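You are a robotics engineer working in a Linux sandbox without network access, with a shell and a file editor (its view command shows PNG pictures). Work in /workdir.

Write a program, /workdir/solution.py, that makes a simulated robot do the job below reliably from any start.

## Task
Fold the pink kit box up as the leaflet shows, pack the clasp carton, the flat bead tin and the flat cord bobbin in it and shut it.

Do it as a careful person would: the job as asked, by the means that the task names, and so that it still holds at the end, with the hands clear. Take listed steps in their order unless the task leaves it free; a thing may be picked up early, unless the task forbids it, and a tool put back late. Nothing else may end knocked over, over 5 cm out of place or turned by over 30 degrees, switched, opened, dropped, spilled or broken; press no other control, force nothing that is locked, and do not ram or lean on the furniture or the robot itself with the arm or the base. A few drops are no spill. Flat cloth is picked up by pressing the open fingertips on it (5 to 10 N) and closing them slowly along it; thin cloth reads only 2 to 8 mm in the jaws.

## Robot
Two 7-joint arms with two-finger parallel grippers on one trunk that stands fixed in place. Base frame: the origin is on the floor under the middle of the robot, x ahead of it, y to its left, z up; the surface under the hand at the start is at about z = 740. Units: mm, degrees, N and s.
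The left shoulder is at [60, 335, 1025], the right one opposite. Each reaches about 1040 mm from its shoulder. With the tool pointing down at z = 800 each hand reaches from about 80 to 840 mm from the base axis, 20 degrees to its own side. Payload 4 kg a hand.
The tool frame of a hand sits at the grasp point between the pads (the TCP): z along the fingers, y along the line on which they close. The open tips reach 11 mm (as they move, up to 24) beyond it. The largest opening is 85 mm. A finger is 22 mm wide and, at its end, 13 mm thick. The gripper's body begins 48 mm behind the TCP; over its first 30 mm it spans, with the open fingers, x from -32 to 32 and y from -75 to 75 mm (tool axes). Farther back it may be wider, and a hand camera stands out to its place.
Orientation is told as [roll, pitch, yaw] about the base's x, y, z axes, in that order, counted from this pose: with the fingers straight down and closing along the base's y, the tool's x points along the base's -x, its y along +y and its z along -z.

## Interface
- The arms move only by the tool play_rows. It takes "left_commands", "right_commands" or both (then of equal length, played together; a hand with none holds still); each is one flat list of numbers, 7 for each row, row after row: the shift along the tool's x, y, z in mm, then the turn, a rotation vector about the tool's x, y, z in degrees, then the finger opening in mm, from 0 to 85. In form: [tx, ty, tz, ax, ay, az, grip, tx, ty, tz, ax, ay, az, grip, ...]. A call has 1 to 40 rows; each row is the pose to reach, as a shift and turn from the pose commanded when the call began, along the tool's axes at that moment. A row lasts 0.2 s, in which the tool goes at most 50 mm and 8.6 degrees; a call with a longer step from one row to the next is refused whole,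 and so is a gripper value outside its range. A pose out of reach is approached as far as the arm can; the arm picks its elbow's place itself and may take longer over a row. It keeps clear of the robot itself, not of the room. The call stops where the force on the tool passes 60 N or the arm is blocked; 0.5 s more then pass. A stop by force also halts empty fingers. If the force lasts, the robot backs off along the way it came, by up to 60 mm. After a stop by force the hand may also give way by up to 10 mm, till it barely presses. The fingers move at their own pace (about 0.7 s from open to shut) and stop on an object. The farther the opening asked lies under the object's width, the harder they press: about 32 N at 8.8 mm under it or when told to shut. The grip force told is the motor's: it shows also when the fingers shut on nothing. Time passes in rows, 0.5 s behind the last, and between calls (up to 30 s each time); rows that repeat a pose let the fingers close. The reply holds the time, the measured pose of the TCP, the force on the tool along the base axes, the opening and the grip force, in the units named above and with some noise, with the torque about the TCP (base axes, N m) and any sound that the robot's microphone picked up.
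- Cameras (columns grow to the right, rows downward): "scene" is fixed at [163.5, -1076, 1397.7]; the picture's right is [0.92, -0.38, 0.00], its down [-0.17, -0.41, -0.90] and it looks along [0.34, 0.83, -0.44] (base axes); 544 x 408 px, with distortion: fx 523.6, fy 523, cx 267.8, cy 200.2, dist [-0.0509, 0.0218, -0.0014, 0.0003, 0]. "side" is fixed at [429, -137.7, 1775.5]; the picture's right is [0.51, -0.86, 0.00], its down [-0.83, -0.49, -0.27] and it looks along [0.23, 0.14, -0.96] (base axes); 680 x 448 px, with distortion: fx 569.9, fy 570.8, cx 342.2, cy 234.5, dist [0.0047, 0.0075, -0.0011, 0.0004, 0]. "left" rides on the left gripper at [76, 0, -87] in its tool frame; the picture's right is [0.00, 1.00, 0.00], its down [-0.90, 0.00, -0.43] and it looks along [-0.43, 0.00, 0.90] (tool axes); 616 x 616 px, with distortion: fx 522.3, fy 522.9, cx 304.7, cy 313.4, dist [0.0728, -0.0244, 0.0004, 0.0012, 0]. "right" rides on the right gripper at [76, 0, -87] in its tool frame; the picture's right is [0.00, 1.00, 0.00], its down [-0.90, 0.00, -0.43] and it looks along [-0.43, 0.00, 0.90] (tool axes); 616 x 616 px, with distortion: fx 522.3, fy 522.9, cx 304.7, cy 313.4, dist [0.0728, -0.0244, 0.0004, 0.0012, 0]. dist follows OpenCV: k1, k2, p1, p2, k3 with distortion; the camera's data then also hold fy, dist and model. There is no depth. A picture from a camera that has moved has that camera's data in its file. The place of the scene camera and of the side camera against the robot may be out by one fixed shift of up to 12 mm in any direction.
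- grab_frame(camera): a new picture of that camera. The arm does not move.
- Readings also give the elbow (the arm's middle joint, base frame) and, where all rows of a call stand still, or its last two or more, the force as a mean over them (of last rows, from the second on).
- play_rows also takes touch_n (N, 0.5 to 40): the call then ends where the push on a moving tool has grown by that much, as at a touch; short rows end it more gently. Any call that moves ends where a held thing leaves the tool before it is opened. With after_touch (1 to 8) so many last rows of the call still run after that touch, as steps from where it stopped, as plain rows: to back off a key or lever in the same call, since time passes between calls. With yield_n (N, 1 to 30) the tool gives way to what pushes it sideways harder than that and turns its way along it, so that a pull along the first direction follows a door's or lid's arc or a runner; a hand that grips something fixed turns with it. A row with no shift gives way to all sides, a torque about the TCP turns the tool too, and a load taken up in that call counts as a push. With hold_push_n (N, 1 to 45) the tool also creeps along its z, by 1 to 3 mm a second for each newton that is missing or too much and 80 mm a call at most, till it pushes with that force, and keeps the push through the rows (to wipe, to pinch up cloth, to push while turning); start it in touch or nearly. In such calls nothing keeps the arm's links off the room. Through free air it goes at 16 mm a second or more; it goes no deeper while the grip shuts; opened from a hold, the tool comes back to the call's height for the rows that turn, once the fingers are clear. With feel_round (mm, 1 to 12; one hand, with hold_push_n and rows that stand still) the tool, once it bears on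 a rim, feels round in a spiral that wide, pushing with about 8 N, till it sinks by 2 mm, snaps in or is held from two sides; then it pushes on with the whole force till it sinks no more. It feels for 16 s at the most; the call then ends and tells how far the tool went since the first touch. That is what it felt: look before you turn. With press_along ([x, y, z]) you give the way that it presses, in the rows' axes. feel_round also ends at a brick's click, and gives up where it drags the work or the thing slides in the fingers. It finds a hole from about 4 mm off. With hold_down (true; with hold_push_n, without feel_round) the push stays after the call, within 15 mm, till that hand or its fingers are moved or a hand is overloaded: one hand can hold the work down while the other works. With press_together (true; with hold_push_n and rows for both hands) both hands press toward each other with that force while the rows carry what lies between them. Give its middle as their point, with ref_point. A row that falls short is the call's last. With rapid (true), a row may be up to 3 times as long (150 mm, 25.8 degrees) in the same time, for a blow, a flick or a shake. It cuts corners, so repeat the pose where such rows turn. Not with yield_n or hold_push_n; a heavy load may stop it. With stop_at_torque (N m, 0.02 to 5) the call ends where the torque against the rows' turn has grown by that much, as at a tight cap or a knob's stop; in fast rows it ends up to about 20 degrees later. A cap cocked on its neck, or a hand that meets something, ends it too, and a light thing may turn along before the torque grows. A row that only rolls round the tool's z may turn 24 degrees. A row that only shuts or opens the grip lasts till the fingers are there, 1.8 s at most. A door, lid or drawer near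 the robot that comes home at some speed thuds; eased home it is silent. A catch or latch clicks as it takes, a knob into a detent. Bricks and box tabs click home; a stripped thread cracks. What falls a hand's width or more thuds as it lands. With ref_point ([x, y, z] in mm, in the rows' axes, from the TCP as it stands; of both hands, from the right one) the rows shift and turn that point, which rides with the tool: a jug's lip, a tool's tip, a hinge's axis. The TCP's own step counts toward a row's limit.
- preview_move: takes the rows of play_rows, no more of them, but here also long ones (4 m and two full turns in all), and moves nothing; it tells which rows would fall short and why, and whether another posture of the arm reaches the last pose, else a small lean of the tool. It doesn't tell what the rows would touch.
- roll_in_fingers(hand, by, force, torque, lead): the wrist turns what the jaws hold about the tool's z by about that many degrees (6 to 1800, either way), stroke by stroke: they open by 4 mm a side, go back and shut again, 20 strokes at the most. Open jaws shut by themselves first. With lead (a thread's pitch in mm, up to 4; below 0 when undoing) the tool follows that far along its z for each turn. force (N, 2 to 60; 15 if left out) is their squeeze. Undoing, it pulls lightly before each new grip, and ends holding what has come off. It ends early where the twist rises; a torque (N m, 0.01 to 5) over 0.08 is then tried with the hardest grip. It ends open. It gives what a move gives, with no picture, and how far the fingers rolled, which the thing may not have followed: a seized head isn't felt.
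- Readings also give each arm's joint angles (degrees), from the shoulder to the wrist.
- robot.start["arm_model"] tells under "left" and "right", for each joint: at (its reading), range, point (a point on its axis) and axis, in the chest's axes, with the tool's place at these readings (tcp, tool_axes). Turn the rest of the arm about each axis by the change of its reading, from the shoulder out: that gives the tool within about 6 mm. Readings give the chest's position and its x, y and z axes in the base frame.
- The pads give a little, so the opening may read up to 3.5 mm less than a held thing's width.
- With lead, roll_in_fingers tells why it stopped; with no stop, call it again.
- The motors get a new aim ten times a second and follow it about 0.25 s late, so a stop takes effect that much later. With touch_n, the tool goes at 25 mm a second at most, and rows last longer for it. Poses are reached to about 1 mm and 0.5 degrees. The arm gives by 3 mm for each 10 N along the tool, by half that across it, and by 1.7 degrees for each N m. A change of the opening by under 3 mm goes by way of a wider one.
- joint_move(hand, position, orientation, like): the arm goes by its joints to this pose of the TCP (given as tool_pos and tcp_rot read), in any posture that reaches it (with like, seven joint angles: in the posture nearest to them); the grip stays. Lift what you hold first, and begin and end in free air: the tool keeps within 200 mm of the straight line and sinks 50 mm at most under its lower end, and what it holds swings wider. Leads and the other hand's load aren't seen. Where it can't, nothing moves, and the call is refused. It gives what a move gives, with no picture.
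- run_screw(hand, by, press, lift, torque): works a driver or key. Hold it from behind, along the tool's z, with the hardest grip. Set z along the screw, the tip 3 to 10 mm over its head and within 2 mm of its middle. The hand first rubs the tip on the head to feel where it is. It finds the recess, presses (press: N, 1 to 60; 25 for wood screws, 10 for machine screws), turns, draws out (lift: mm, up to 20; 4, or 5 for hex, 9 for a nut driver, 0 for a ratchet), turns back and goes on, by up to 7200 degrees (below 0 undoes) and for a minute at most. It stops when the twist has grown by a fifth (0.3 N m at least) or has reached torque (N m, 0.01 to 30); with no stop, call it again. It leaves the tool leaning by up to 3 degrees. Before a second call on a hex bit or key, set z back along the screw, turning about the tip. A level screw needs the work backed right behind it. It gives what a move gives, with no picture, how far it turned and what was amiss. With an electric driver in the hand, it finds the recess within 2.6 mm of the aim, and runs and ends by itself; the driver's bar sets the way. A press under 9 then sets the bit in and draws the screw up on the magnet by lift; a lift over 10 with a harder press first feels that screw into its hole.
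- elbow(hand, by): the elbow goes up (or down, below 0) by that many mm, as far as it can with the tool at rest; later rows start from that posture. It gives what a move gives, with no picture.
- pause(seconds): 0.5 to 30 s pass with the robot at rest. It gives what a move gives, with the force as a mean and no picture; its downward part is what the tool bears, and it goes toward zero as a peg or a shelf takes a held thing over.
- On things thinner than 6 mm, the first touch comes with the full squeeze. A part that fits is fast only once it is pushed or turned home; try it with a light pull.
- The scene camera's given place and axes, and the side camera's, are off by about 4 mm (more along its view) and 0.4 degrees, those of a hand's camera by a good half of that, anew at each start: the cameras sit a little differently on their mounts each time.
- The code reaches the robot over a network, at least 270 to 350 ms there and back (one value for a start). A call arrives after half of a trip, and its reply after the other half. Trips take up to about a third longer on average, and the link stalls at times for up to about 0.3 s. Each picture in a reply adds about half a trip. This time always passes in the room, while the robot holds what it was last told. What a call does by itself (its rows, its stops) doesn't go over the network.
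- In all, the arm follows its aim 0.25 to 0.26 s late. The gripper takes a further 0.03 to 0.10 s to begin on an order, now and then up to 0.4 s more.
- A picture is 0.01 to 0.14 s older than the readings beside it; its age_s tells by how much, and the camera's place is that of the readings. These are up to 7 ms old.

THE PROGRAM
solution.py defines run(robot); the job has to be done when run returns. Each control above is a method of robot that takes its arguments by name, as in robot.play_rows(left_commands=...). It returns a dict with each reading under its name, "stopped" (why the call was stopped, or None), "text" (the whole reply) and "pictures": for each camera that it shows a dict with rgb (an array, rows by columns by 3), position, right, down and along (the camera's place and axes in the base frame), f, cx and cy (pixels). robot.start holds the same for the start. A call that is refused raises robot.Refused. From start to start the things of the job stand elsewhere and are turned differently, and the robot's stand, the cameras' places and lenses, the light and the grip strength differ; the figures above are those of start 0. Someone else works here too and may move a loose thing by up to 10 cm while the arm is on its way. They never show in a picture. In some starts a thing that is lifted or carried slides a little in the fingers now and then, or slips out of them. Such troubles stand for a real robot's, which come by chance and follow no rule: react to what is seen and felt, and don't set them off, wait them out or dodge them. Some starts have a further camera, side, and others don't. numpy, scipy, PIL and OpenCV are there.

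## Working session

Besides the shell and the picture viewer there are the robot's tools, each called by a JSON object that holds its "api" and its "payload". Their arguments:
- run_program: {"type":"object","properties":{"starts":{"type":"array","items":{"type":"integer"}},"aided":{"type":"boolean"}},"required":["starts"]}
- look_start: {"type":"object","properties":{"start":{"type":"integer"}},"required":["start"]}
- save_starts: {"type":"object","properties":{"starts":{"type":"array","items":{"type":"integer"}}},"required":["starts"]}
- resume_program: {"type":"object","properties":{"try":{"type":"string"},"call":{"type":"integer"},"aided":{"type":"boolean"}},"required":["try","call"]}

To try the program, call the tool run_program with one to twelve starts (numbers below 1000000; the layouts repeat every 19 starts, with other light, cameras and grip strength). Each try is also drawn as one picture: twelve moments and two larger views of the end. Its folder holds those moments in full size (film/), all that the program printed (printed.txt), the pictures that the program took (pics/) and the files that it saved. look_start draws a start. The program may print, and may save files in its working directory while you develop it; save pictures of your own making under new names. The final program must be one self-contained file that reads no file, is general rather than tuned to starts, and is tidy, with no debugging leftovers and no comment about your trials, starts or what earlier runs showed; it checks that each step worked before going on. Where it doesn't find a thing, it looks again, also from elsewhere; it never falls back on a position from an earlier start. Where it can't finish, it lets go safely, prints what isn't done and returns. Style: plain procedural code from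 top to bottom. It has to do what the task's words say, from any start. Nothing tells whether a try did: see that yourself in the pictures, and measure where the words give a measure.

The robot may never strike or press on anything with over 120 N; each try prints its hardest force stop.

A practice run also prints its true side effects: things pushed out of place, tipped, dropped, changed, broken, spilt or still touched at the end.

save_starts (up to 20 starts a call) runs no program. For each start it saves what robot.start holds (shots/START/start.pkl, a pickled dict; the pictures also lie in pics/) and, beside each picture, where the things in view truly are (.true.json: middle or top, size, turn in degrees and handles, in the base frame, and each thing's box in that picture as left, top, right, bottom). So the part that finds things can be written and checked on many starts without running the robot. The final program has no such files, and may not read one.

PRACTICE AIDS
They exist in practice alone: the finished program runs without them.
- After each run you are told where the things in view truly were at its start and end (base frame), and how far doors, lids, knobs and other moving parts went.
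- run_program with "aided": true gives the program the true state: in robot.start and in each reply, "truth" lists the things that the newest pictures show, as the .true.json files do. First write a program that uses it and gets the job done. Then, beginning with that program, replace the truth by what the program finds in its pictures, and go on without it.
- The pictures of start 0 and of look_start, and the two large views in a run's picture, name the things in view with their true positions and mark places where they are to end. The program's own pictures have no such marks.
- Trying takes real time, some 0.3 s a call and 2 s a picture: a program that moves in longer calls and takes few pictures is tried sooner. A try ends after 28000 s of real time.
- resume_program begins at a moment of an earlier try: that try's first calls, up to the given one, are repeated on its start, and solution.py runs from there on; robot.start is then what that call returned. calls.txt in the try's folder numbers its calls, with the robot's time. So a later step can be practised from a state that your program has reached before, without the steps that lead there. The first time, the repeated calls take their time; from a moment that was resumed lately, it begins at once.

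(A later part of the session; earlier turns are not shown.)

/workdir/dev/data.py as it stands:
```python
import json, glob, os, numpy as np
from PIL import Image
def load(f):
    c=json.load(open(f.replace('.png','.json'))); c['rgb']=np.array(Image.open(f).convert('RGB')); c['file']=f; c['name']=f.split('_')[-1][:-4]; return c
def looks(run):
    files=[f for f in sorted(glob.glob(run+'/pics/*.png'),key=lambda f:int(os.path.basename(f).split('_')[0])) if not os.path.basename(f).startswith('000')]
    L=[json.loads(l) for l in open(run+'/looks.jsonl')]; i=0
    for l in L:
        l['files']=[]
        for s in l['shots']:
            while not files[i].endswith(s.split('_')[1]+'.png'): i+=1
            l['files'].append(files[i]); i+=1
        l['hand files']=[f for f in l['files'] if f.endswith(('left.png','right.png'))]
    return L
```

```bash
cd /workdir && cat dev/steps.py
```

```text
def ready(cam, grip=0):
    return P(230, -20, 200, 0, 0, cam, grip)


def hold(hand, pose, newton, pull=(0, 0), above=85, feel=False):
    q = np.array(pose, float)
    if feel:
        move({hand: [shifted(q, w=above), 1]})
        move({hand: [shifted(q, w=-4)]}, touch_n=5)
        q[2] = max(q[2], where(hand)[2])
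    else:
        move({hand: [shifted(q, w=above), shifted(q, w=8), shifted(q, w=2), 1]})
    q[:3] += [0.05 * newton, -0.1 * newton, -0.33 * newton]
    for _ in range(4):
        move({hand: [q, 2]}, step=6)
        error = force(hand) - [-pull[0], -pull[1], newton]
        print('    hold', force(hand))
        if np.abs(error).max() < 2.5:
            break
        q[:3] += error / [2.2, 2.2, 3.0]
    S['grip point'] = hand, measured(hand)[0]
    S['holder'] = hand
    if force(hand)[2] < 0.6 * newton:
        raise Blocked('the holding hand found nothing to press on')


def shifted(pose, u=0, v=0, w=0):
    return [pose[0] + u, pose[1] + v, pose[2] + w, *pose[3:7], 1]


def follow_holder():
    hand, before = S['grip point']
    now = measured(hand)[0]
    S['grip point'] = hand, now
    set_frame(S['origin'] + now - before, S['yaw'])


def let_go(hand, height=95):
    S['holder'] = None
    q = S['pose', hand].copy()
    q[:3] = where(hand)[:3]
    move({hand: [[*q, 2], shifted(q, w=12), shifted(q, w=30), shifted(q, w=height)]})


def lift_edge(hand, edge, newton, top, stride):
    for extra in (0, -2, 3):
        low = -1.0
        move({hand: [edge(0, -5, height=low, rows=2), 2]})
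        low += np.clip(force(hand)[2] / 2.2 - where(hand)[2] - 0.8, -3, 3)
        st('  tip', hand)
        push, felt = -1.0, 0
        while felt < 3.5:
            push += 3
            if push > 12:
                raise Blocked('the edge of the card was not felt')
            move({hand: [edge(0, push, height=low, rows=2), 2]})
            felt = np.hypot(*force(hand)[:2])
            st('  feel %.1f' % push, hand)
        push += (newton + extra - felt) / 2.2
        move({hand: [edge(0, push, height=low, rows=2), 1]})
        st('  push %.1f' % push, hand)
        move({hand: [edge(a, push, height=low if a < 7 else -1) for a in range(stride, top + 1, stride)]})
        st('lift1', hand)
        if np.linalg.norm(force(hand)) > 2.5:
            return push
        move({hand: [edge(top, -15), edge(0, -15, height=40), edge(0, -7, height=5)]})
    raise Blocked('the edge of the card slid off the finger')


def front_edge(angle, push, drop=0, height=-1.0, rows=1):
    lean = np.interp(angle, [45, 100], [0, 35])
    r = 68.3 - push
    return P(42, -65 - r * cos(angle) - 1.5 * sin(angle), max(r * sin(angle) - drop, 0) + height, lean, 0, 270, rows=rows)


def on_front(angle, r=56):
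    return P(50, -65 - r * cos(angle) - 1.5 * sin(angle), 6.1 + r * sin(angle) - 1.5 * cos(angle), 35, 0, 270)


def raise_front(hand):
    other = OTHER[hand]
    move({hand: [ready(270), P(150, -130, 150), front_edge(0, -9, height=70), front_edge(0, -8, height=5)],
          other: [ready(90, 85), P(120, 60, 150, 0, 0, 90, 85)]})
    hold(other, P(12, 40, 3, 0, 4, 90, 85), 32, (0, -5))
    st('F held')
    if S['fold']['front'] < 12:
        push = lift_edge(hand, front_edge, 15, 42, 3)
        follow_holder()
        move({hand: [front_edge(30, push - 3), front_edge(20, -8)]})
    move({hand: [front_edge(0, -8, height=1), 1, front_edge(11, 6, 12, 1, 3)] + [front_edge(a, 6, 12, 1) for a in range(14, 46, 3)]})
    st('F 45')
    move({hand: [front_edge(a, 3, 12, 1) for a in range(50, 91, 5)] + [on_front(a) for a in range(95, 157, 6)] + [20]})
    st('F pressed')
    move({hand: [on_front(a) for a in range(145, 60, -15)] + [P(150, -130, 120, 20)]})
    let_go(other, 150)


def wing_edge(angle, push, height=-1.0, rows=1):
    slant = np.degrees(np.arctan(0.376 * cos(angle)))
    r = 160 - push * 1.07
    return P(102 + 11 * sin(slant), 54 + 11 * cos(slant) + r * cos(angle), r * sin(angle) + height, 0, 0, 270 - slant, rows=rows)


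def under_lid(angle, u=66):
    w = 1.5 + 195 * sin(angle) - 21 * cos(min(angle, 90)) + 8 * sin(max(angle - 90, 0))
    return P(u, 54 + 195 * cos(angle) + 9 * sin(angle), max(11, w), 60, -6 * max(cos(angle), 0), 180)


def on_back(angle, r=58, u=0, lean=0):
    return P(u, 61.5 + r * cos(angle) + 1.5 * sin(angle), 1.5 + r * sin(angle) - 1.5 * cos(angle) + 11 * sin(lean), lean, 0, 180)


FLAP = P(172, 0, 3, 15, 0, 0, 80)


def lift_back(hand):
    other = OTHER[hand]
    move({hand: [ready(260), P(230, 200, 150, 0, 0, 260)], other: [ready(270, 85), P(20, -20, 160, 0, -10, 270, 85)]})
    hold(other, P(0, -12, 3, 0, -12, 270, 85), 28, (0, 3))
    st('held')
    if S['fold']['back'] < 10:
        move({hand: [wing_edge(0, -7, 60), wing_edge(0, -7, 5)]})
        push = lift_edge(hand, wing_edge, 8, 46, 2)
        move({hand: [wing_edge(a, push) for a in (38, 30, 22)] + [wing_edge(16, -10), P(120, 256, 45, 20, -6, 200)]}, step=20)
    else:
        move({hand: [P(180, 256, 60, 30, -6, 200), under_lid(0, 160)]})
    move({hand: [under_lid(0, 110), 1, under_lid(0, 70), 1]}, step=20)
    st('under', hand)
    move({hand: [under_lid(a) for a in range(5, 101, 5)]})
    st('100', hand)
    move({hand: [under_lid(a) for a in range(96, 25, -10)] + [under_lid(26, 180), P(230, 180, 180, 40, 0, 180)]})
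    let_go(other, 150)


def crease_back(hand):
    other = OTHER[hand]
    move({hand: [ready(180), P(230, 180, 180, 40, 0, 180), under_lid(20, 180)], other: [ready(0, 80)]})
    hold(other, FLAP, 30)
    st('flap')
    slide = [on_back(128, 160, 40, 30), on_back(128, 120, 20, 10), on_back(128)]
    move({hand: [under_lid(a) for a in range(20, 131, 10)] + slide + [on_back(a) for a in range(135, 156, 4)] + [25]})
    st('pressed')
    move({hand: [on_back(140), on_back(125), on_back(120, 120, 20, 10), on_back(115, 160, 40, 30)]
          + [under_lid(a) for a in range(110, 60, -10)] + [under_lid(70, 130), P(220, 60, 200, 30, 0, 200)]})
    let_go(other)


def at_ear(end, a, b, w, lean, grip, rows=1):
    return P(90 + a, end * (57 - b + grip / 2), w, lean, 0, 180, grip, rows)


def fold_ear(hand, end):
    move({hand: [P(250, end * 80, 170, 45, 0, 180, 45), at_ear(end, 120, -34, 70, 50, 45), at_ear(end, 70, -34, 25, 58, 45), at_ear(end, 40, -34, 16, 58, 45)]})
    move({hand: [at_ear(end, 42, -4, 16, 58, 45, 4), at_ear(end, 38, 16, 16, 58, 45, 3), at_ear(end, 20, 28, 16, 58, 45, 3)]})
    st('ear 1', hand)
    move({hand: [at_ear(end, 45, 2, 24, 62, 45, 2), at_ear(end, 48, 2, 39, 74, 45), at_ear(end, 24, 24, 39, 74, 45, 3), at_ear(end, 5, 27, 39, 74, 45, 2), at_ear(end, -6, 27, 39, 74, 45, 2), at_ear(end, -8, 27, 39, 74, 30), 1, at_ear(end, -24, 24, 39, 74, 26, 3)]})
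    st('ear 3', hand)
    move({hand: [at_ear(end, -28, 11, 39, 74, 13, 4), 12]})
    st('ear 4', hand)
    move({hand: [at_ear(end, -22, 26, 39, 74, 29, 3), at_ear(end, 10, 27, 39, 74, 29, 3), at_ear(end, 100, 20, 60, 60, 45), 1]})
    st('ear done', hand)


def flap_end(angle, push, height=-1.0, rows=1):
    r = 69.3 - push
    return P(176.7 + r * cos(angle), 0, r * sin(angle) + height, 0, 0, 0, rows=rows)


def under_flap(angle, r=None):
    r = r or np.interp(angle, [2, 20, 45, 70], [137, 125, 114, 108])
    return P(93 + r * cos(angle) + 1.5 * sin(angle) + 10, -5, 1.5 + r * sin(angle) - 1.5 * cos(angle) - 4.6 + 6 * (angle < 4), 25, 0, 0)


def inner_finger(u, w, lean, grip=0, rows=1):
    half = grip / 2 + 4
    return P(u + half * cos(lean), -5, w - half * sin(lean), lean, 0, 270, grip, rows)


def raise_side(hand):
    other = OTHER[hand]
    move({hand: [ready(0), P(260, -20, 130, 0, 0, 0), flap_end(0, -9, 70), flap_end(0, -7, 5)],
          other: [ready(270, 60), P(100, -30, 180, 0, 0, 270, 60), P(0, -5, 150, 0, 0, 270, 60)]})
    hold(other, P(0, -5, 3, 0, 0, 270, 60), 25, (-3, 0))
    st('S held')
    if S['fold']['outer', hand] < 8:
        push = lift_edge(hand, flap_end, 9, 48, 3)
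        move({hand: [flap_end(36, push - 2.5), flap_end(24, -8)]})
    move({hand: [P(252, -5, 7, 25, 0, 0), 1] + [under_flap(a) for a in range(2, 30, 2)]})
    st('S 30', hand)
    move({hand: [under_flap(a) for a in range(30, 99, 4)] + [12]})
    st('S 94', hand)
    move({hand: [under_flap(a) for a in range(86, 20, -10)] + [P(260, -10, 70, 20, 0, 0), P(260, -20, 170, 0, 0, 0)]})
    let_go(other, 150)
    move({other: [P(120, -40, 200, 0, 0, 270, 60)]})


def both(path, **options):
    return move({hand: path for hand in HANDS}, **options)


def over_wall(angle, r, rows=1):
    top = np.clip(angle - 35, 0, 90)
    lean = np.interp(angle, [0, 90, 140], [20, 12, 0])
    out = 1.5 + 4 * abs(cos(angle + lean))
    u = 93 - 6.5 * sin(top) - r * sin(angle) + out * cos(angle)
    w = 71 + 6.5 * cos(top) + r * cos(angle) + out * sin(angle)
    grip = (np.interp(angle, [0, 90, 140], [160, 125, 95.5]) - u - 4) / cos(lean)
    return inner_finger(u, w, lean, min(grip, 60), rows)


def roll_sides():
    both([ready(270, 60), inner_finger(215, 160, 20, 60), inner_finger(215, 95, 20, 60)])
    st('R start')
    both([inner_finger(180, 100, 20, 60), inner_finger(140, 116, 20, 60), inner_finger(101, 120, 20, 60), over_wall(0, 18)], step=10)
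    st('R up')
    both([over_wall(a, 17) for a in range(10, 81, 10)] + [1])
    st('R 80')
    both([over_wall(a, 17) for a in range(90, 131, 10)] + [3])
    st('R 130')
    both([over_wall(128, 26, 2), over_wall(132, 36, 2), over_wall(140, 46, 2), over_wall(150, 47, 2), over_wall(160, 47, 2), 1])
    st('R 160')
    lock_sides()


def astride_wall(grip, w, rows=2):
    return P(min(95.5 - grip / 2, 89.7), -5, w, 0, 0, 270, grip, rows)


def lock_sides():
    for hand in HANDS:
        S['clicks'] = 0
        for attempt in range(4):
            move({hand: [astride_wall(20, 27), astride_wall(15, 26), astride_wall(3.5 - attempt, 26), 4]})
            st('pinch %.0f' % S['reply'][hand + '_gripper_force'], hand)
            if S['reply'][hand + '_grip_width'] < 11.5:
                move({hand: [astride_wall(7, 26, 1), 3, astride_wall(7, 19), astride_wall(7, 12), 4]})
            st('lock %.0f' % S['reply'][hand + '_gripper_force'], hand)
            if S['clicks']:
                break
        S['locked', hand] = S['clicks'] > 0
        move({hand: [astride_wall(12, 22), astride_wall(24, 30)]})
    if S['locked', 'left'] and S['locked', 'right']:
        both([astride_wall(24, 82), astride_wall(0, 82), 2, P(89, -5, 73, 0, 0, 270), P(88.5, -5, 62, 0, 0, 270, 0, 5), 3])
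        st('press top')
        both([P(89, -5, 90, 0, 0, 270, 0, 3), P(200, -40, 150, 0, 0, 270, 35)])
    else:
        both([over_wall(a, 47) for a in range(150, 20, -15)] + [inner_finger(90, 150, 20, 60), ready(270, 60)])


RIM = P(98, 0, 70, 25, 0, 0, 72)


def hold_rim(hand):
    move({hand: [ready(0, 72), P(200, -10, 160, 20, 0, 0, 72)]})
    hold(hand, RIM, 24)
    st('rim', hand)


FLOOR = P(0, -24, 4.9, 0, -10, 270, 72)


def hold_floor(hand):
    move({hand: [ready(270, 72), P(180, -70, 170, 0, -10, 270, 72), shifted(FLOOR, v=-26, w=150), shifted(FLOOR, v=-14, w=85)]})
    hold(hand, FLOOR, 25, above=40, feel=True)
    st('floor', hand)


def leave_floor(hand):
    let_go(hand, 30)
    move({hand: [shifted(FLOOR, v=-14, w=85), shifted(FLOOR, v=-26, w=150), P(220, -60, 170, 0, -10, 270, 72)]})


def at_wing(a, b, grip, rows=1):
    return P(82 + a, 65 - b + grip / 2, 122, 75, 0, 180, grip, rows)


def fold_wing(hand):
    move({hand: [P(240, 0, 170, 40, 0, 200, 45), at_wing(110, -32, 45), at_wing(48, -32, 45)]})
    move({hand: [at_wing(48, 0, 45), at_wing(40, 24, 45), at_wing(22, 38, 45)]}, step=8)
    st('wing 1')
    move({hand: [at_wing(3, 38, 45), at_wing(-6, 37, 45), at_wing(-8, 37, 40), at_wing(-26, 30, 32)]}, step=8)
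    st('wing 2')
    move({hand: [at_wing(-26, 20, 22, 2), at_wing(-26, 9.5, 10.5, 3), 8]})
    st('wing 3', hand)
    move({hand: [at_wing(-26, 30, 32, 3), at_wing(-10, 37, 40, 2), at_wing(25, 37, 40, 3), at_wing(110, 20, 45), P(240, 0, 190, 30, 0, 180, 45)]})


def at_tuck(angle, grip, u=62, rows=1):
    return P(u, 69 - 36 * sin(angle), 174.5 + 36 * cos(angle), 90, 0, angle, grip, rows)


def crease_tuck(hand):
    move({hand: [P(240, 20, 230, 20, 0, 0, 60), P(220, 60, 220, 60, 0, 0, 60), at_tuck(0, 60, 170), at_tuck(0, 60), 1, at_tuck(0, 0, rows=4), 2]})
    st('tuck grip')
    move({hand: [at_tuck(a, 0) for a in range(5, 96, 5)] + [3]})
    st('tuck roll')
    move({hand: [at_tuck(a, 0) for a in range(90, 49, -8)] + [at_tuck(50, 25), 2, at_tuck(50, 25, 170), P(240, 30, 230, 20, 0, 20, 45), P(240, 0, 220, 20, 0, 180, 45)]})


def front_finger(v, w, lean=0, rows=1):
    return P(0, v + 29 * cos(lean), w - 29 * sin(lean), 0, lean, 0, 58, rows)


def on_tuck(lid, tuck=104, reach=42):
    hinge = np.interp(lid, [-6, 15], [61, 54])
    v = hinge - 105 * sin(lid) - reach * sin(lid + tuck) + 1.5 * cos(lid + tuck)
    w = 70.3 + 105 * cos(lid) + reach * cos(lid + tuck) + 1.5 * sin(lid + tuck)
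    return front_finger(v, w, np.interp(lid, [40, 57, 65], [0, -14, -20]))


def shut_lid(hand):
    move({hand: [P(220, 20, 250, 0, 0, 0, 58), front_finger(42, 260), front_finger(42, 222)]})
    move({hand: [front_finger(42, 210), front_finger(37, 201, rows=2), front_finger(33, 190, rows=2), front_finger(31, 178, rows=2), on_tuck(-6, 100), 1]})
    st('tuck down')
    for part in (range(-2, 23, 4), range(26, 43, 4), range(45, 55, 3), range(57, 64, 3)):
        move({hand: [on_tuck(a, np.interp(a, [30, 50], [100, 105])) for a in part] + [1]})
        st('lid %d' % part[-1])
    move({hand: [front_finger(-54, 74, -19), front_finger(-56, 73, -15), front_finger(-57, 73, -10), 1]})
    st('guide')
    move({hand: [front_finger(-58, 73, -5), front_finger(-60, 72, 0), front_finger(-66, 70, 0), front_finger(-70, 65, 0, 3), 5]})
    st('lid shut')
    move({hand: [raised(hand, 10), raised(hand, 20), raised(hand, 40), 3]}, step=5)
    st('lid free', hand)
    move({hand: [P(0, -36, 110, 0, 0, 0, 0), 2, P(0, -36, 80, 0, 0, 0, 0), P(0, -36, 61, 0, 0, 0, 0, 5), 5]})
    st('press', hand)
    move({hand: [P(0, -36, 80, 0, 0, 0, 0, 4), P(0, -36, 130, 0, 0, 0, 0), 3]})
    st('lid free', hand)
```

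```bash
cd /workdir && cat dev/items.py dev/e11.py
```

```text
ITEMS = {'flat cord bobbin': 50, 'flat bead tin': 50, 'clasp carton': 56}
SHOULDER = np.array([60.0, 335.0, 1025.0])


def in_frame(x, y):
    return (S['axes'].T @ (np.array([x, y, S['table']]) - S['origin']))[:2]


def at_item(u, v, height, cam, lean, width, grip, rows=1):
    back = tip_length(width) - tip_length(grip)
    return P(u + back * sin(lean) * cos(cam), v + back * sin(lean) * sin(cam), height + 2.6 + 11 * abs(sin(lean)) + back * cos(lean),
             lean * cos(cam), lean * sin(cam), cam, grip, rows)


def in_reach(hand, pose):
    place, axes = to_base(hand, pose)
    return np.linalg.norm(place - 310 * axes[:, 2] - SHOULDER * [1, -SIDE[hand], 1]) < 722


def item_now(name):
    t = T['truth'][name]
    return (*in_frame(*t['centre'][:2]), t['yaw'] - S['yaw'])


def grasp_plan(name, hand, u, v, yaw, lengthwise):
    u *= SIDE[hand]
    cam, lean, width, way = 270, 12, ITEMS[name], 1
    if name == 'clasp carton':
        cam, lean = (SIDE[hand] * (yaw + 90) - 90) % 180 + 90, 0
        if not lengthwise and 135 < cam < 225:
            cam, width = cam % 180 + 90, 38
        way = 1 if cam > 180 else -1
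    while abs(lean) < 30 and not all(in_reach(hand, at_item(u, v, h, cam, lean, width, 80)) for h in (0, 80)):
        lean += 3 * way
    return u, v, cam, lean, width


def holding(hand, width):
    return abs(S['reply'][hand + '_grip_width'] - width + 1) < 5 and S['reply'][hand + '_gripper_force'] > 8


def pick(name, hand, lengthwise):
    u, v, cam, lean, width = grasp_plan(name, hand, *item_now(name), lengthwise)
    move({hand: [ready(cam, 80)]})
    for attempt in range(6):
        high = at_item(u, v, 80, cam, lean, width, 80)
        move({hand: [high, 2]})
        snap('hover ' + name, hand)
        before = u, v, cam
        u, v, cam, lean, width = grasp_plan(name, hand, *item_now(name), lengthwise)
        if np.hypot(u - before[0], v - before[1]) > 25 or abs(cam - before[2]) > 30:
            continue
        at = lambda height, grip, rows=1: at_item(u, v, height, cam, lean, width, grip, rows)
        move({hand: [at(80, width + 24), at(24, width + 24), 1]})
        if move({hand: [at(0, width + 24, 3)]}, touch_n=8):
            move({hand: [at(0, width - 10), 3]})
            st('grip %.0f' % S['reply'][hand + '_gripper_force'], hand)
            if holding(hand, width):
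                S['carrying'] = True
                return u, v, cam, lean, width
        move({hand: [at(2, width + 24), 3, at(40, width + 24)]})
    raise Blocked('the ' + name + ' could not be gripped')


def set_down(hand, u, v, floor, cam, lean, width, gap):
    move({hand: [at_item(u, v, floor - 3, cam, lean, width, width - 10, 3)]}, touch_n=4)
    st('set', hand)
    S['carrying'] = False
    height = max(floor, where(hand)[2] - at_item(u, v, 0, cam, lean, width, width)[2]) + 0.5
    move({hand: [at_item(u, v, height, cam, lean, width, width + gap), 3, at_item(u, v, height + 22, cam, lean, width, width + gap, 2)]})


def park(name, hand, spot):
    u, v, cam, lean, width = pick(name, hand, False)
    end = 180 if width == 38 else cam if name == 'clasp carton' else 270
    at = lambda u, v, height, cam: at_item(u, v, height, cam, lean, width, width - 10)
    move({hand: [at(u, v, 26, cam), at(*spot, 26, end), at(*spot, 8, end), 1]}, step=30)
    st('carried', hand)
    set_down(hand, *spot, 0, end, lean, width, 24)
    move({hand: [at_item(*spot, 80, end, lean, width, 80), 1]})
    snap('parked ' + name, hand); print(name, np.array(item_now(name)), spot)


def pack(name, hand, first):
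    u, v, cam, lean, width = pick(name, hand, True)
    flat = name == 'clasp carton'
    slant, spot, entry = (0, (0, -24), -27) if flat else (12, (17, 24), 10)
    at = lambda u, v, height, cam=270, lean=slant, grip=width - 10: at_item(u, v, height, cam, lean, width, grip)
    move({hand: [at(u, v, 30, cam, lean), at(u, v, 50, cam, lean), at(260, -10, 60), at(200, -10, 92), at(spot[0], entry, 92), 1]}, step=30)
    st('over box', hand)
    move({hand: [at(spot[0], entry, 7)]}, touch_n=5)
    st('in box', hand)
    move({hand: [at(*spot, 7)]}, touch_n=3)
    set_down(hand, *spot, 3, 270, slant, width, 10)
    if first:
        finger = lambda u, w: P(u, spot[1], w, 0, -12, 270)
        move({hand: [P(10, spot[1] - 3, 36, 0, -12, 270, width + 10), finger(-22, 34), 2, finger(-22, 9), 1]})
        move({hand: [finger(19, 9)]}, touch_n=8)
        st('shoved', hand)
        move({hand: [finger(12, 12), finger(10, 40)]})
    q = S['pose', hand]
    move({hand: [P(q[0], entry - 4 * (not flat), 100, 0, -slant, 270, q[6]), P(60, -40, 160, 0, 0, 270, q[6])]})


def clear_of_work(u, v, blank):
    u = abs(u)
    if any(u < a + 45 and b - 45 < v < c + 45 for a, b, c in ((300, -60, 60), (265, -175, 175), (185, 0, 310))):
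        return False
    return True


def swept(point, blank, margin=50):
    for t in np.linspace(0, 2, 41):
        centre, angle = blank[:2] * max(1 - t, 0), blank[2] * min(2 - t, 1)
        u, v = turn([0, 0, -angle])[:2, :2] @ (point - centre)
        if any(np.hypot(max(abs(u) - a, 0), max(b - v, v - c, 0)) < margin for a, b, c in ((238, -55, 55), (142, -123, 205), (84, 0, 290))):
            return True
    return False


def drag(blank):
    wall = blank[2] + (180 if blank[2] < 0 else 0)
    stroke = np.clip(blank[2] + np.clip(blank[2], -5, 5), -80, 80)
    hand = 'right' if blank[0] + 128 * cos(wall) > 0 else 'left'
    s = SIDE[hand]
    first = 90 + s * (wall - 90)
    last = first - s * stroke
    spin = 180 if max(first, last) < 100 else 0
    on_wall = lambda shift, a, w: P(s * shift[0] + 128 * cos(a), shift[1] + 128 * sin(a), w, 0, 0, a + spin, 78)
    move({hand: [on_wall(blank[:2], first, 100)], OTHER[hand]: [P(350, -20, 250, 0, 0, 270, 85)]})
    pose = on_wall(blank[:2], first, 3)
    hold(hand, pose, 16, above=30)
    offset = np.append(S['pose', hand] - pose[:7], 0)
    end = -blank[:2] * min(0.3, 0.04 + 5 / max(np.hypot(*blank[:2]), 1))
    move({hand: [on_wall(end, first, 3) + offset]}, step=12)
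    move({hand: [on_wall(end, a, 3) + offset for a in np.linspace(first, last, int(abs(stroke) / 3) + 2)] + [1]})
    let_go(hand, 100)


def blank_now():
    b = T['truth']['pink kit box']
    return np.array([*in_frame(*b['centre'][:2]), (b['yaw'] - S['yaw'] + 180) % 360 - 180])


VIEW = {270: P(140, -50, 270, 0, 0, 270, 85), 90: P(140, 130, 270, 0, 0, 90, 85), 0: P(170, 0, 270, 0, 0, 0, 85), 180: P(230, 0, 220, 45, 0, 180, 85)}


def go_view(**cams):
    paths = {}
    for hand, cam in cams.items():
        q = S['pose', hand].copy()
        paths[hand] = [VIEW[cam], 2]
        if q[2] < 200:
            q[2] = 200
            q[3:5] /= 2
            paths[hand].insert(0, q)
            if q[0] < 100:
                paths[hand].insert(1, P(170, -30, 240, 0, 0, q[5], q[6]))
    move(paths)
    for hand in cams:
        settle(hand)


NAMES = {'front': 'front wall', 'back': 'back wall', 'lid': 'lid', 'tuck': 'tuck flap'}
for h in HANDS:
    NAMES.update({('outer', h): h + ' outer wall', ('top', h): h + ' wall top', ('inner', h): h + ' inner wall', ('wing', h): h + ' lid wing',
                  ('ear', h, -1): h + ' front ear', ('ear', h, 1): h + ' back ear'})


def look(tag, hands=HANDS, cams=(270, 180, 0)):
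    for cam in cams:
        go_view(**{h: cam for h in hands})
        snap(tag, *hands, *(['side'] if cam == cams[0] else []))
    true_frame()
    S['fold'] = {k: ang(n) for k, n in NAMES.items()}
    print('LOOK', tag, '#%d' % T['calls'], 't%.0f' % S['reply']['time'], S['origin'][:2], S['yaw'], ' '.join('%s=%.0f' % (''.join(w[0] for w in n.split()), ang(n)) for n in NAMES.values() if abs(ang(n)) > 3))


def prepare(robot):
    begin(robot); note(robot.start); T['calls'] = 0
    for v in (-170, 60):
        move({hand: [P(230, v, 380, 0, 0, 270, 85), 2] for hand in HANDS})
        snap('survey', 'left', 'right')
    snap('fixed', 'scene', 'side'); joints()
    b = T['truth']['pink kit box']['centre']
    edge, leaflet = EDGES[min(EDGES, key=lambda e: np.hypot(e[0] - b[0], e[1] - b[1]))]
    set_frame([np.clip(470, edge + 68, leaflet - 320), 20], -90)
    blank = blank_now()
    print('frame', S['origin'], 'blank', blank)
    for name in ITEMS:
        u, v, yaw = item_now(name)
        hand = 'right' if u > 0 else 'left'
        plan = grasp_plan(name, hand, u, v, yaw, True)
        print(name, np.array([u, v, yaw]), np.array(plan))
        if clear_of_work(u, v, blank) and not swept(np.array([u, v]), blank) and plan[3] <= 12 * (plan[4] == 50) and in_reach(hand, at_item(*plan[:2], 80, *plan[2:], 80)):
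            continue
        others = [np.array(item_now(n)[:2]) for n in ITEMS if n != name]
        spots = [np.array([SIDE[hand] * a, b]) for a in range(250, 451, 10) for b in range(20, 261, 10)]
        spots = [p for p in spots if clear_of_work(p[0] * 0.97, p[1] * 0.97, blank) and not swept(p, blank, 58) and all(np.linalg.norm(p - o) > 100 for o in others)
                 and in_reach(hand, at_item(abs(p[0]), p[1] + 15, 80, 270, 0, 50, 80))]
        spot = min(spots, key=lambda p: np.hypot(abs(p[0]) - 330, p[1] - 130))
        park(name, hand, (abs(spot[0]), spot[1]))
    for attempt in range(5):
        go_view(left=270, right=270)
        snap('flat', 'left', 'right')
        blank = blank_now()
        print('blank', blank)
        if np.hypot(*blank[:2]) < 15 and abs(blank[2]) < 4:
            break
        drag(blank)
    true_frame()
    look('calib', cams=(180, 90, 0))


def stage(tag, done, act, tries=3, **kw):
    for attempt in range(tries):
        if done():
            return
        act()
        look(tag, **kw)
    if not done():
        raise Blocked(tag)


def run(robot):
    prepare(robot)
    f = lambda *k: S['fold'][k if len(k) > 1 else k[0]]
    stage('F', lambda: f('front') > 78, lambda: raise_front('left'))
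    stage('B1', lambda: f('back') > 35, lambda: lift_back('left'))
    stage('B2', lambda: f('back') > 78, lambda: crease_back('left'))
    for hand in HANDS:
        move({OTHER[hand]: [ready(0, 80)]})
        hold(OTHER[hand], FLAP, 30)
        for end in (-1, 1):
            stage('ear', lambda: f('ear', hand, end) > 70, lambda: fold_ear(hand, end), hands=(hand,), cams=(270, 0, 180))
        let_go(OTHER[hand])
        look('ears')
    for hand in HANDS[::-1]:
        stage('side', lambda: f('outer', hand) > 40, lambda: raise_side(hand))
    roll_sides()
    look('roll')
    if not (S['locked', 'left'] and S['locked', 'right']):
        return
    for name in ITEMS:
        hand = 'right' if item_now(name)[0] > 0 else 'left'
        pack(name, hand, name == 'flat cord bobbin')
        look('packed ' + name, cams=(270, 0)); print(*[np.array(item_now(n)) for n in ITEMS])
    hold_floor('left')
    crease_tuck('right')
    look('tuck', hands=('right',), cams=(180,))
    fold_wing('right')
    leave_floor('left')
    look('wing')
    hold_floor('right')
    fold_wing('left')
    leave_floor('right')
    look('wings')
    hold_rim('right')
    shut_lid('left')
    let_go('right', 60)
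    look('shut')
    print(*[np.array(item_now(n)) for n in ITEMS])
```

```bash
cd /workdir && cat dev/vision.py dev/vt.py
```

```text
# ---------------------------------------------------------------- pictures

def project(shot, points, lens=None):
    """Pixels of points in the base frame; lens corrects the camera's mount (shift in mm, turn in degrees)."""
    centre, axes = camera_pose(shot, lens)
    local = (points - centre) @ axes
    depth = np.maximum(local[..., 2], 1.0)
    x, y = np.clip(local[..., 0] / depth, -1, 1), np.clip(local[..., 1] / depth, -1, 1)
    k1, k2, p1, p2, k3 = shot['dist']
    r = x * x + y * y
    return np.stack([shot['f'] * (x * k + 2 * p1 * x * y + p2 * (r + 2 * x * x)) + shot['cx'],
                     shot['fy'] * (y * k + p1 * (r + 2 * y * y) + 2 * p2 * x * y) + shot['cy']], -1)


def camera_pose(shot, lens=None):
    lens = S['lens', shot['name']] if lens is None else lens
    return shot['position'] + shot['axes'] @ lens[:3], shot['axes'] @ turn(lens[3:])


def sample(image, pixels):
    flat = pixels.reshape(-1, 1, 2) if pixels.ndim < 3 else pixels
    return cv2.remap(image, flat.astype(np.float32), None, cv2.INTER_LINEAR).reshape(pixels.shape[:-1])


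def ramp(value, low, high):
    return np.clip((value - low) / (high - low), 0, 1).astype(np.float32)


def digest(name, picture):
    """Adds maps of the colours that matter to a hand camera's picture, judged against the colour of the table."""
    shot = dict(picture, name=name, position=np.array(picture['position'], float))
    left, _, right = np.linalg.svd(np.array([picture['right'], picture['down'], picture['along']], float).T)
    shot['axes'] = left @ right
    rgb = cv2.GaussianBlur(np.asarray(picture['rgb'], np.float32), (0, 0), 0.7) + 6
    rows, columns = np.indices(rgb.shape[:2])
    fingers = (rows > shot['cy'] + 0.115 * shot['fy']) & (np.abs(columns - shot['cx']) > 0.28 * shot['f'])
    red, blue, light = np.log(rgb[..., 0] / rgb[..., 1]), np.log(rgb[..., 2] / rgb[..., 1]), np.log(rgb.mean(2))
    if ('table colour', name) not in S:
        table = ~fingers & (light > np.percentile(light, 70) - 0.5)
        table &= red < np.percentile(red[table], 30)
        S['table colour', name] = [np.median(x[table]) for x in (red, blue, light)]
    red, blue, light = [x - level for x, level in zip((red, blue, light), S['table colour', name])]
    seen = shot['seen'] = (~fingers).astype(np.float32)
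    shot['redness'] = rgb[..., 1] * (np.exp(red) - 1.1)
    shot['pink'] = seen * ramp(red, 0.17, 0.31) * ramp(blue, -0.25, -0.12)
    shot['table'] = seen * ramp(np.hypot(red, blue), 0.1, 0.06) * (light > -0.8)
    shot['white'] = seen * ramp(np.hypot(red - 0.125, blue + 0.09), 0.1, 0.05) * (light > -0.7)
    shot['yellow'] = seen * ramp(blue, -0.3, -0.7)
    shot['blue'] = seen * ramp(blue - red, 0.3, 0.7) * (red < 0.1)
    return shot


def from_above(shot, colour, xs, ys, height):
    points = np.stack([*np.meshgrid(xs, ys, indexing='ij'), np.full((len(xs), len(ys)), S['table'] + height)], -1)
    return sample(shot[colour], project(shot, points))


def free_depth(shots):
    """The x of the table's front edge and of the foot of the leaflet."""
    xs, ys = np.arange(150.0, 1100, 3), np.arange(-420.0, 421, 6)
    seen, table, pink, white = [sum(from_above(shot, c, xs, ys, 0) for shot in shots) for c in ('seen', 'table', 'pink', 'white')]
    front = xs[np.argmax(table.sum(1) > 0.4 * (seen - pink).sum(1) + 10)]
    middle = np.abs(ys) < 130
    paper = (white[:, middle].sum(1) > 0.4 * seen[:, middle].sum(1) + 3) & (xs > front + 300)
    return front, xs[np.argmax(paper)] if paper.any() else xs[-1]


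# ---------------------------------------------------------------- the three things to pack

def pattern(name, yaw):
    """Weights that pick out the top of a thing: its coloured band, less what lies inside and outside that band."""
    x, y = np.meshgrid(np.arange(-40.0, 41), np.arange(-40.0, 41), indexing='ij')
    if name == CARTON:
        beyond, band = np.maximum(np.abs(x * cos(yaw) + y * sin(yaw)) - 28, np.abs(y * cos(yaw) - x * sin(yaw)) - 19), 4.5
    else:
        beyond, band = np.hypot(x, y) - 25, 4 if name == TIN else 16.5
    zones = [np.clip(np.minimum(beyond - a, b - beyond) + 0.5, 0, 1) for a, b in ((-band, 0), (-band - 8, -band), (0, 5))]
    return sum(weight * zone / zone.sum() for weight, zone in zip((1, -0.4, -0.4 if name != BOBBIN else -1), zones)).astype(np.float32)


def spot(name, shots, near=None, reach=170, height=16):
    """[x, y, yaw] of a thing in the base frame, or None."""
    xs, ys = np.arange(200.0, 1000), np.arange(-620.0, 621)
    if near is not None:
        xs, ys = [np.arange(c - reach, c + reach) for c in near[:2]]
    best, found = 0.3, None
    for shot in shots:
        top = from_above(shot, COLOUR[name], xs, ys, height)
        if top.sum() < 200:
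            continue
        for yaw in range(0, 180 if name == CARTON else 1, 6 if near is None else 3):
            _, score, _, (j, i) = cv2.minMaxLoc(cv2.filter2D(top, -1, pattern(name, yaw), borderType=cv2.BORDER_CONSTANT))
            if score > best:
                best, found = score, np.array([xs[i], ys[j], yaw])
    S['score'] = best
    return found


# ---------------------------------------------------------------- the box

def mirrored(half):
    return half + [(-u, v) for u, v in half[::-1]]


def list_panels():
    """name: (parent, a point of its crease, the way it points from there, outline), all in the flat blank."""
    panels = {'base': (None, (0, 0), (0, 1), mirrored([(93, -54), (93, 54)])),
              'front': ('base', (0, -54), (0, -1), mirrored([(4, -113), (10, -119), (10, -122.3), (90, -122.3), (90, -54)])),
              'back': ('base', (0, 54), (0, 1), mirrored([(90, 54), (90, 123)])),
              'lid': ('back', (0, 123), (0, 1), mirrored([(82, 123), (82, 228)])),
              'tuck': ('lid', (0, 228), (0, 1), mirrored([(78, 228), (78, 268), (75, 279), (67, 287), (56, 290)]))}
    ear = [(90, 56), (136, 56), (139, 60), (139, 105), (116, 119), (90, 120.5)]
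    tabs = [(235, 17), (237.5, 19), (237.5, 36), (235, 38), (235, 47.8), (169, 50.8)]
    for hand, s in SIDE.items():
        for name, parent, crease, outline in (
                ('front ear', 'front', 90, [(u, -v) for u, v in ear]),
                ('back ear', 'back', 90, ear),
                ('outer wall', 'base', 93, [(93, -55), (162.5, -55), (162.5, 55), (93, 55)]),
                ('wall top', hand + ' outer wall', 162.5, [(162.5, -51), (169, -51), (169, 51), (162.5, 51)]),
                ('inner wall', hand + ' wall top', 169, [(u, -v) for u, v in tabs[::-1]] + tabs),
                ('wing', 'lid', 82, [(82, 124.5), (104, 131.8), (120, 143), (132, 155), (142, 169), (142, 199), (82, 221.5)])):
            panels[hand + ' ' + name] = (parent, (s * crease, 0), (s, 0), [(s * u, v) for u, v in outline])
    return panels


PANELS = list_panels()
CREASES = list(PANELS)[1:]


def panel_at(points):
    """Number (from 1) of the panel at these points of the flat blank, 0 beside it."""
    cells = np.clip(np.rint((points[..., :2] + 300) * 4), 0, 2399).astype(int)
    return S['sheet'][cells[..., 1], cells[..., 0]]


def draw_blank():
    """Lays out points along the outlines of the panels and over their faces."""
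    S['sheet'] = np.zeros((2400, 2400), np.uint8)
    rows = []
    for number, (_, _, _, outline) in enumerate(PANELS.values()):
        corners = np.array(outline, np.float32)
        cv2.fillPoly(S['sheet'], [np.rint((corners + 300) * 4).astype(np.int32)], number + 1)
        sense = np.sign(cv2.contourArea(corners, True))
        for a, b in zip(corners, np.roll(corners, -1, 0)):
            length = np.linalg.norm(b - a)
            count = int(length / 6)
            rows += [[number, *(a + (b - a) * (i + 0.5) / count), *(sense * (b - a)[::-1] * [1, -1] / length)] for i in range(count)]
    rows = np.array(rows)
    S['outline'] = rows[:, 0].astype(int), rows[:, 1:3], rows[:, 3:], panel_at(rows[:, 1:3] + 0.6 * rows[:, 3:]) == 0
    grid = np.mgrid[-230:231:23, -115:290:22].reshape(2, -1).T
    grid = grid[panel_at(grid) > 0]
    S['faces'] = panel_at(grid) - 1, grid


def placings(box):
    """For each panel the 4 x 4 matrix that takes it from the flat blank to the base frame."""
    out = {}
    for name, (parent, (u, v), (du, dv), _) in PANELS.items():
        matrix = np.eye(4)
        if parent:
            matrix[:3, :3] = turn([dv * box[name], -du * box[name], 0])
            matrix[:3, 3] = [u, v, 1.5] - matrix[:3, :3] @ [u, v, 1.5]
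            matrix = out[parent] @ matrix
        else:
            matrix[:3, :3], matrix[:3, 3] = turn([0, 0, box['yaw']]), [box['x'], box['y'], S['table']]
        out[name] = matrix
    return np.array(list(out.values()))


def place(matrices, panels, points):
    return np.einsum('nij,nj->ni', matrices[panels, :3, :3], points) + matrices[panels, :3, 3]


def first_hit(matrices, centre, targets):
    """How far along the rays from centre to the targets (1 at the target) the nearest card lies."""
    eye = np.einsum('pji,pj->pi', matrices[:, :3, :3], centre - matrices[:, :3, 3])
    rays = (targets - centre) @ matrices[:, :3, :3]
    along = (3.0 * (eye[:, 2] > 1.5) - eye[:, 2])[:, None] / (rays[..., 2] + 1e-9)
    hit = panel_at(eye[:, None] + rays * along[..., None]) == np.arange(1, len(matrices) + 1)[:, None]
    return np.where(hit & (along > 0), along, np.inf).min(0)


def match_edges(shot, box, span):
    """Seeks the borders of pink that the box would show, up to span pixels from where they are expected."""
    panels, flat, outward, cut = S['outline']
    matrices, centre = placings(box), camera_pose(shot)[0]
    above = np.einsum('pi,pi->p', matrices[:, :3, 2], centre - matrices[:, :3, 3])[panels] > 1.5
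    local = np.column_stack([flat, 3.0 * above])
    points = place(matrices, panels, local)
    out = np.einsum('nij,nj->ni', matrices[panels, :3, :2], outward)
    across = matrices[panels, :3, 2] * np.where(above, -3.0, 3.0)[:, None]
    pixels, inner, ahead, behind = project(shot, np.array([points, points - 4 * out, points + 2 * np.cross(out, across), points + across]))
    normal = (ahead - pixels)[:, ::-1] * [1, -1]
    length = np.linalg.norm(normal, axis=1) + 1e-9
    normal /= length[:, None]
    width = np.sum((pixels - inner) * normal, 1)
    normal *= np.sign(width)[:, None]
    sideways = np.cross(points - centre, np.cross(out, across))
    sideways *= (np.sign(np.sum(sideways * out, 1)) / (np.linalg.norm(sideways, axis=1) + 1e-9))[:, None]
    front, beside = first_hit(matrices, centre, np.vstack([points - 1.5 * sideways, points + 2 * sideways])).reshape(2, -1)
    rim = cut & (np.sum((behind - pixels) * normal, 1) > 2) & (beside > 1)
    use = (np.abs(width) > 1) & (length > 2) & (np.abs(front - 1) < 0.03) & (rim | np.isinf(beside))
    use &= (sample(shot['seen'], pixels + 5 * normal) > 0.99) & (sample(shot['seen'], pixels - 5 * normal) > 0.99)
    if not use.any():
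        return panels[use], local[use], pixels[use], normal[use], np.zeros(0)
    steps = np.arange(-span - 2, span + 2.1, 0.5)
    lines = pixels[use, None] + steps[:, None] * normal[use, None]
    pink, redness = sample(shot['pink'], lines), sample(shot['redness'], lines)
    fall = redness[:, 2:-6] - redness[:, 6:-2]
    good = (pink[:, :-8] > 0.6) & (np.minimum(pink[:, 6:-2], pink[:, 8:]) < 0.5) & (fall > 3) & (sample(shot['seen'], lines)[:, 8:] > 0.99)
    merit = good * fall / (1 + (steps[4:-4] / span) ** 2 * 2)
    offset = np.where(good.any(1), steps[4:-4][merit.argmax(1)], np.nan)
    return panels[use], local[use], pixels[use] + np.nan_to_num(offset)[:, None] * normal[use], normal[use], offset


def agreement(shots, box, span):
    """Scores how well the pictures show this box: points for borders found, minus points for borders missed."""
    offsets = np.concatenate([match_edges(shot, box, span)[4] for shot in shots])
    return np.nan_to_num(1 - np.abs(offsets) / span, nan=-0.7)


def fit_box(shots, box, creases, spans, lenses=False):
    """Moves the box, these creases and, if asked, the cameras' mounts till its borders lie on those in the pictures."""
    names = ['x', 'y', 'yaw', *creases]
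    for span in spans:
        matches = [match_edges(shot, box, span) for shot in shots]
        matches = [[part[~np.isnan(match[4])] for part in match] for match in matches]
        start = np.array([box[name] for name in names] + [x for hand in HANDS if lenses for x in S['lens', hand]])
        prior = np.where(np.arange(len(start)) < len(names), start, 0)
        slack = np.array([30, 30, 10] + [2] * len(creases) + [1.5, 1.5, 1.5, 0.15, 0.15, 0.15] * 2 * lenses)

        def misses(values):
            matrices = placings({**box, **dict(zip(names, values))})
            mounts = dict(zip(HANDS, values[len(names):].reshape(-1, 6)))
            return np.concatenate([np.sum((project(shot, place(matrices, panels, local), mounts.get(shot['name'])) - pixels) * normal, 1)
                                   for shot, (panels, local, pixels, normal, _) in zip(shots, matches)])

        values = start.copy()
        slopes = np.array([misses(values + step) - misses(values - step) for step in 0.05 * np.eye(len(values))]).T / 0.1
        for _ in range(4):
            miss = misses(values)
            weighted = slopes.T / (1 + (miss / (0.25 * span)) ** 2)
            values -= np.linalg.solve(weighted @ slopes + np.diag(slack ** -2.0), weighted @ miss + (values - prior) / slack ** 2)
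        box = {**box, **dict(zip(names, values))}
        for hand, lens in zip(HANDS, values[len(names):].reshape(-1, 6)):
            S['lens', hand] = lens
    return box


def seek_box(shots, box, reach, swing):
    """Shifts and turns the box as a whole to where its faces cover the most pink."""
    panels, grid = S['faces']
    points = place(placings({**box, 'x': 0, 'y': 0, 'yaw': 0}), panels, np.column_stack([grid, np.full(len(grid), 1.5)]))
    for step, angle in ((24, 8), (8, 2.5)):
        shifts = np.mgrid[-reach:reach + 1:step, -reach:reach + 1:step, 0:1].reshape(3, -1).T + [box['x'], box['y'], 0]
        soft = [[cv2.GaussianBlur(shot[c], (0, 0), step / 3) for shot in shots] for c in ('pink', 'seen')]
        best = -np.inf, box
        for yaw in box['yaw'] + np.arange(-swing, swing + 1, angle):
            pixels = [project(shot, shifts[:, None] + points @ turn([0, 0, yaw]).T) for shot in shots]
            pink, seen = [sum(sample(image, p) for image, p in zip(images, pixels)) for images in soft]
            score = ((pink - 0.4 * seen) / np.maximum(seen, 1)).sum(1)
            if score.max() > best[0]:
                best = score.max(), {**box, 'x': shifts[score.argmax(), 0], 'y': shifts[score.argmax(), 1], 'yaw': yaw}
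        box, reach, swing = best[1], step, angle
    return box


def judge_box(shots, box, touched):
    """The box as the pictures show it, or None; touched names the creases that may have changed much."""
    for attempt in range(3):
        box = fit_box(shots, box, [], (12, 6))
        for name in touched:
            options = [{name: angle} for angle in range(-15, 115, 3 if name == 'back' else 5)]
            if 'wall top' in name:
                names = [name.replace('wall top', part) for part in ('outer wall', 'wall top', 'inner wall')]
                options = [dict(zip(names, (outer, *curl))) for outer in range(40, 91, 5) for curl in ((0, 17), (20, 40), (48, 45), (48, 62), (25, 80))]
                options.append(dict(zip(names, (90, 88, 92))))
            box = max([box] + [{**box, **option} for option in options], key=lambda b: agreement(shots, b, 6).sum())
        box = fit_box(shots, box, [name for name in CREASES if name not in S['fast']], (10, 6, 4, 3))
        S['score'] = agreement(shots, box, 4)
        if len(S['score']) > 60 and S['score'].mean() > 0.4:
            return box
        box = seek_box(shots, box, 120, 40)
    return None
import sys,time; sys.path.insert(0,'/workdir/dev')
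from data import *
exec(open('/workdir/dev/core.py').read())
CARTON,TIN,BOBBIN='clasp carton','flat bead tin','flat cord bobbin'; COLOUR={CARTON:'blue',TIN:'yellow',BOBBIN:'white'}
exec(open('/workdir/dev/vision.py').read())
np.set_printoptions(precision=1,suppress=True,linewidth=220)
def reset():
    S.clear(); S['table']=740.; draw_blank()
    for h in HANDS: S['lens',h]=np.zeros(6)
def shots(*ls): return [digest(c['name'],c) for l in ls for c in map(load,l['hand files'])]
TN={'front':'front wall','back':'back wall','tuck':'tuck flap','left wing':'left lid wing','right wing':'right lid wing'}
def truebox(l):
    T=l['truth']; b=T['pink kit box']
    return {'x':b['centre'][0],'y':b['centre'][1],'yaw':b['yaw'],**{n:T.get('pink kit box '+TN.get(n,n),{'now':0})['now'] for n in CREASES}}
def err(b,t):
    return np.array([b['x']-t['x'],b['y']-t['y'],(b['yaw']-t['yaw']+180)%360-180]),{''.join(w[0] for w in n.split()):(round(b[n]),round(t[n])) for n in CREASES if abs(b[n]-t[n])>4}
def overlay(shot,box,span=4):
    im=cv2.resize(shot['rgb'],None,fx=2,fy=2,interpolation=cv2.INTER_CUBIC); p,l,px,n,o=match_edges(shot,box,span)
    for a,b,c in zip(px,n,o):
        q=a-np.nan_to_num(c)*b; cv2.circle(im,tuple(np.rint(q*2+.5).astype(int).tolist()),2,(255,0,0) if np.isnan(c) else (0,255,0) if abs(c)<=1.5 else (255,255,0),-1)
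    return im
```

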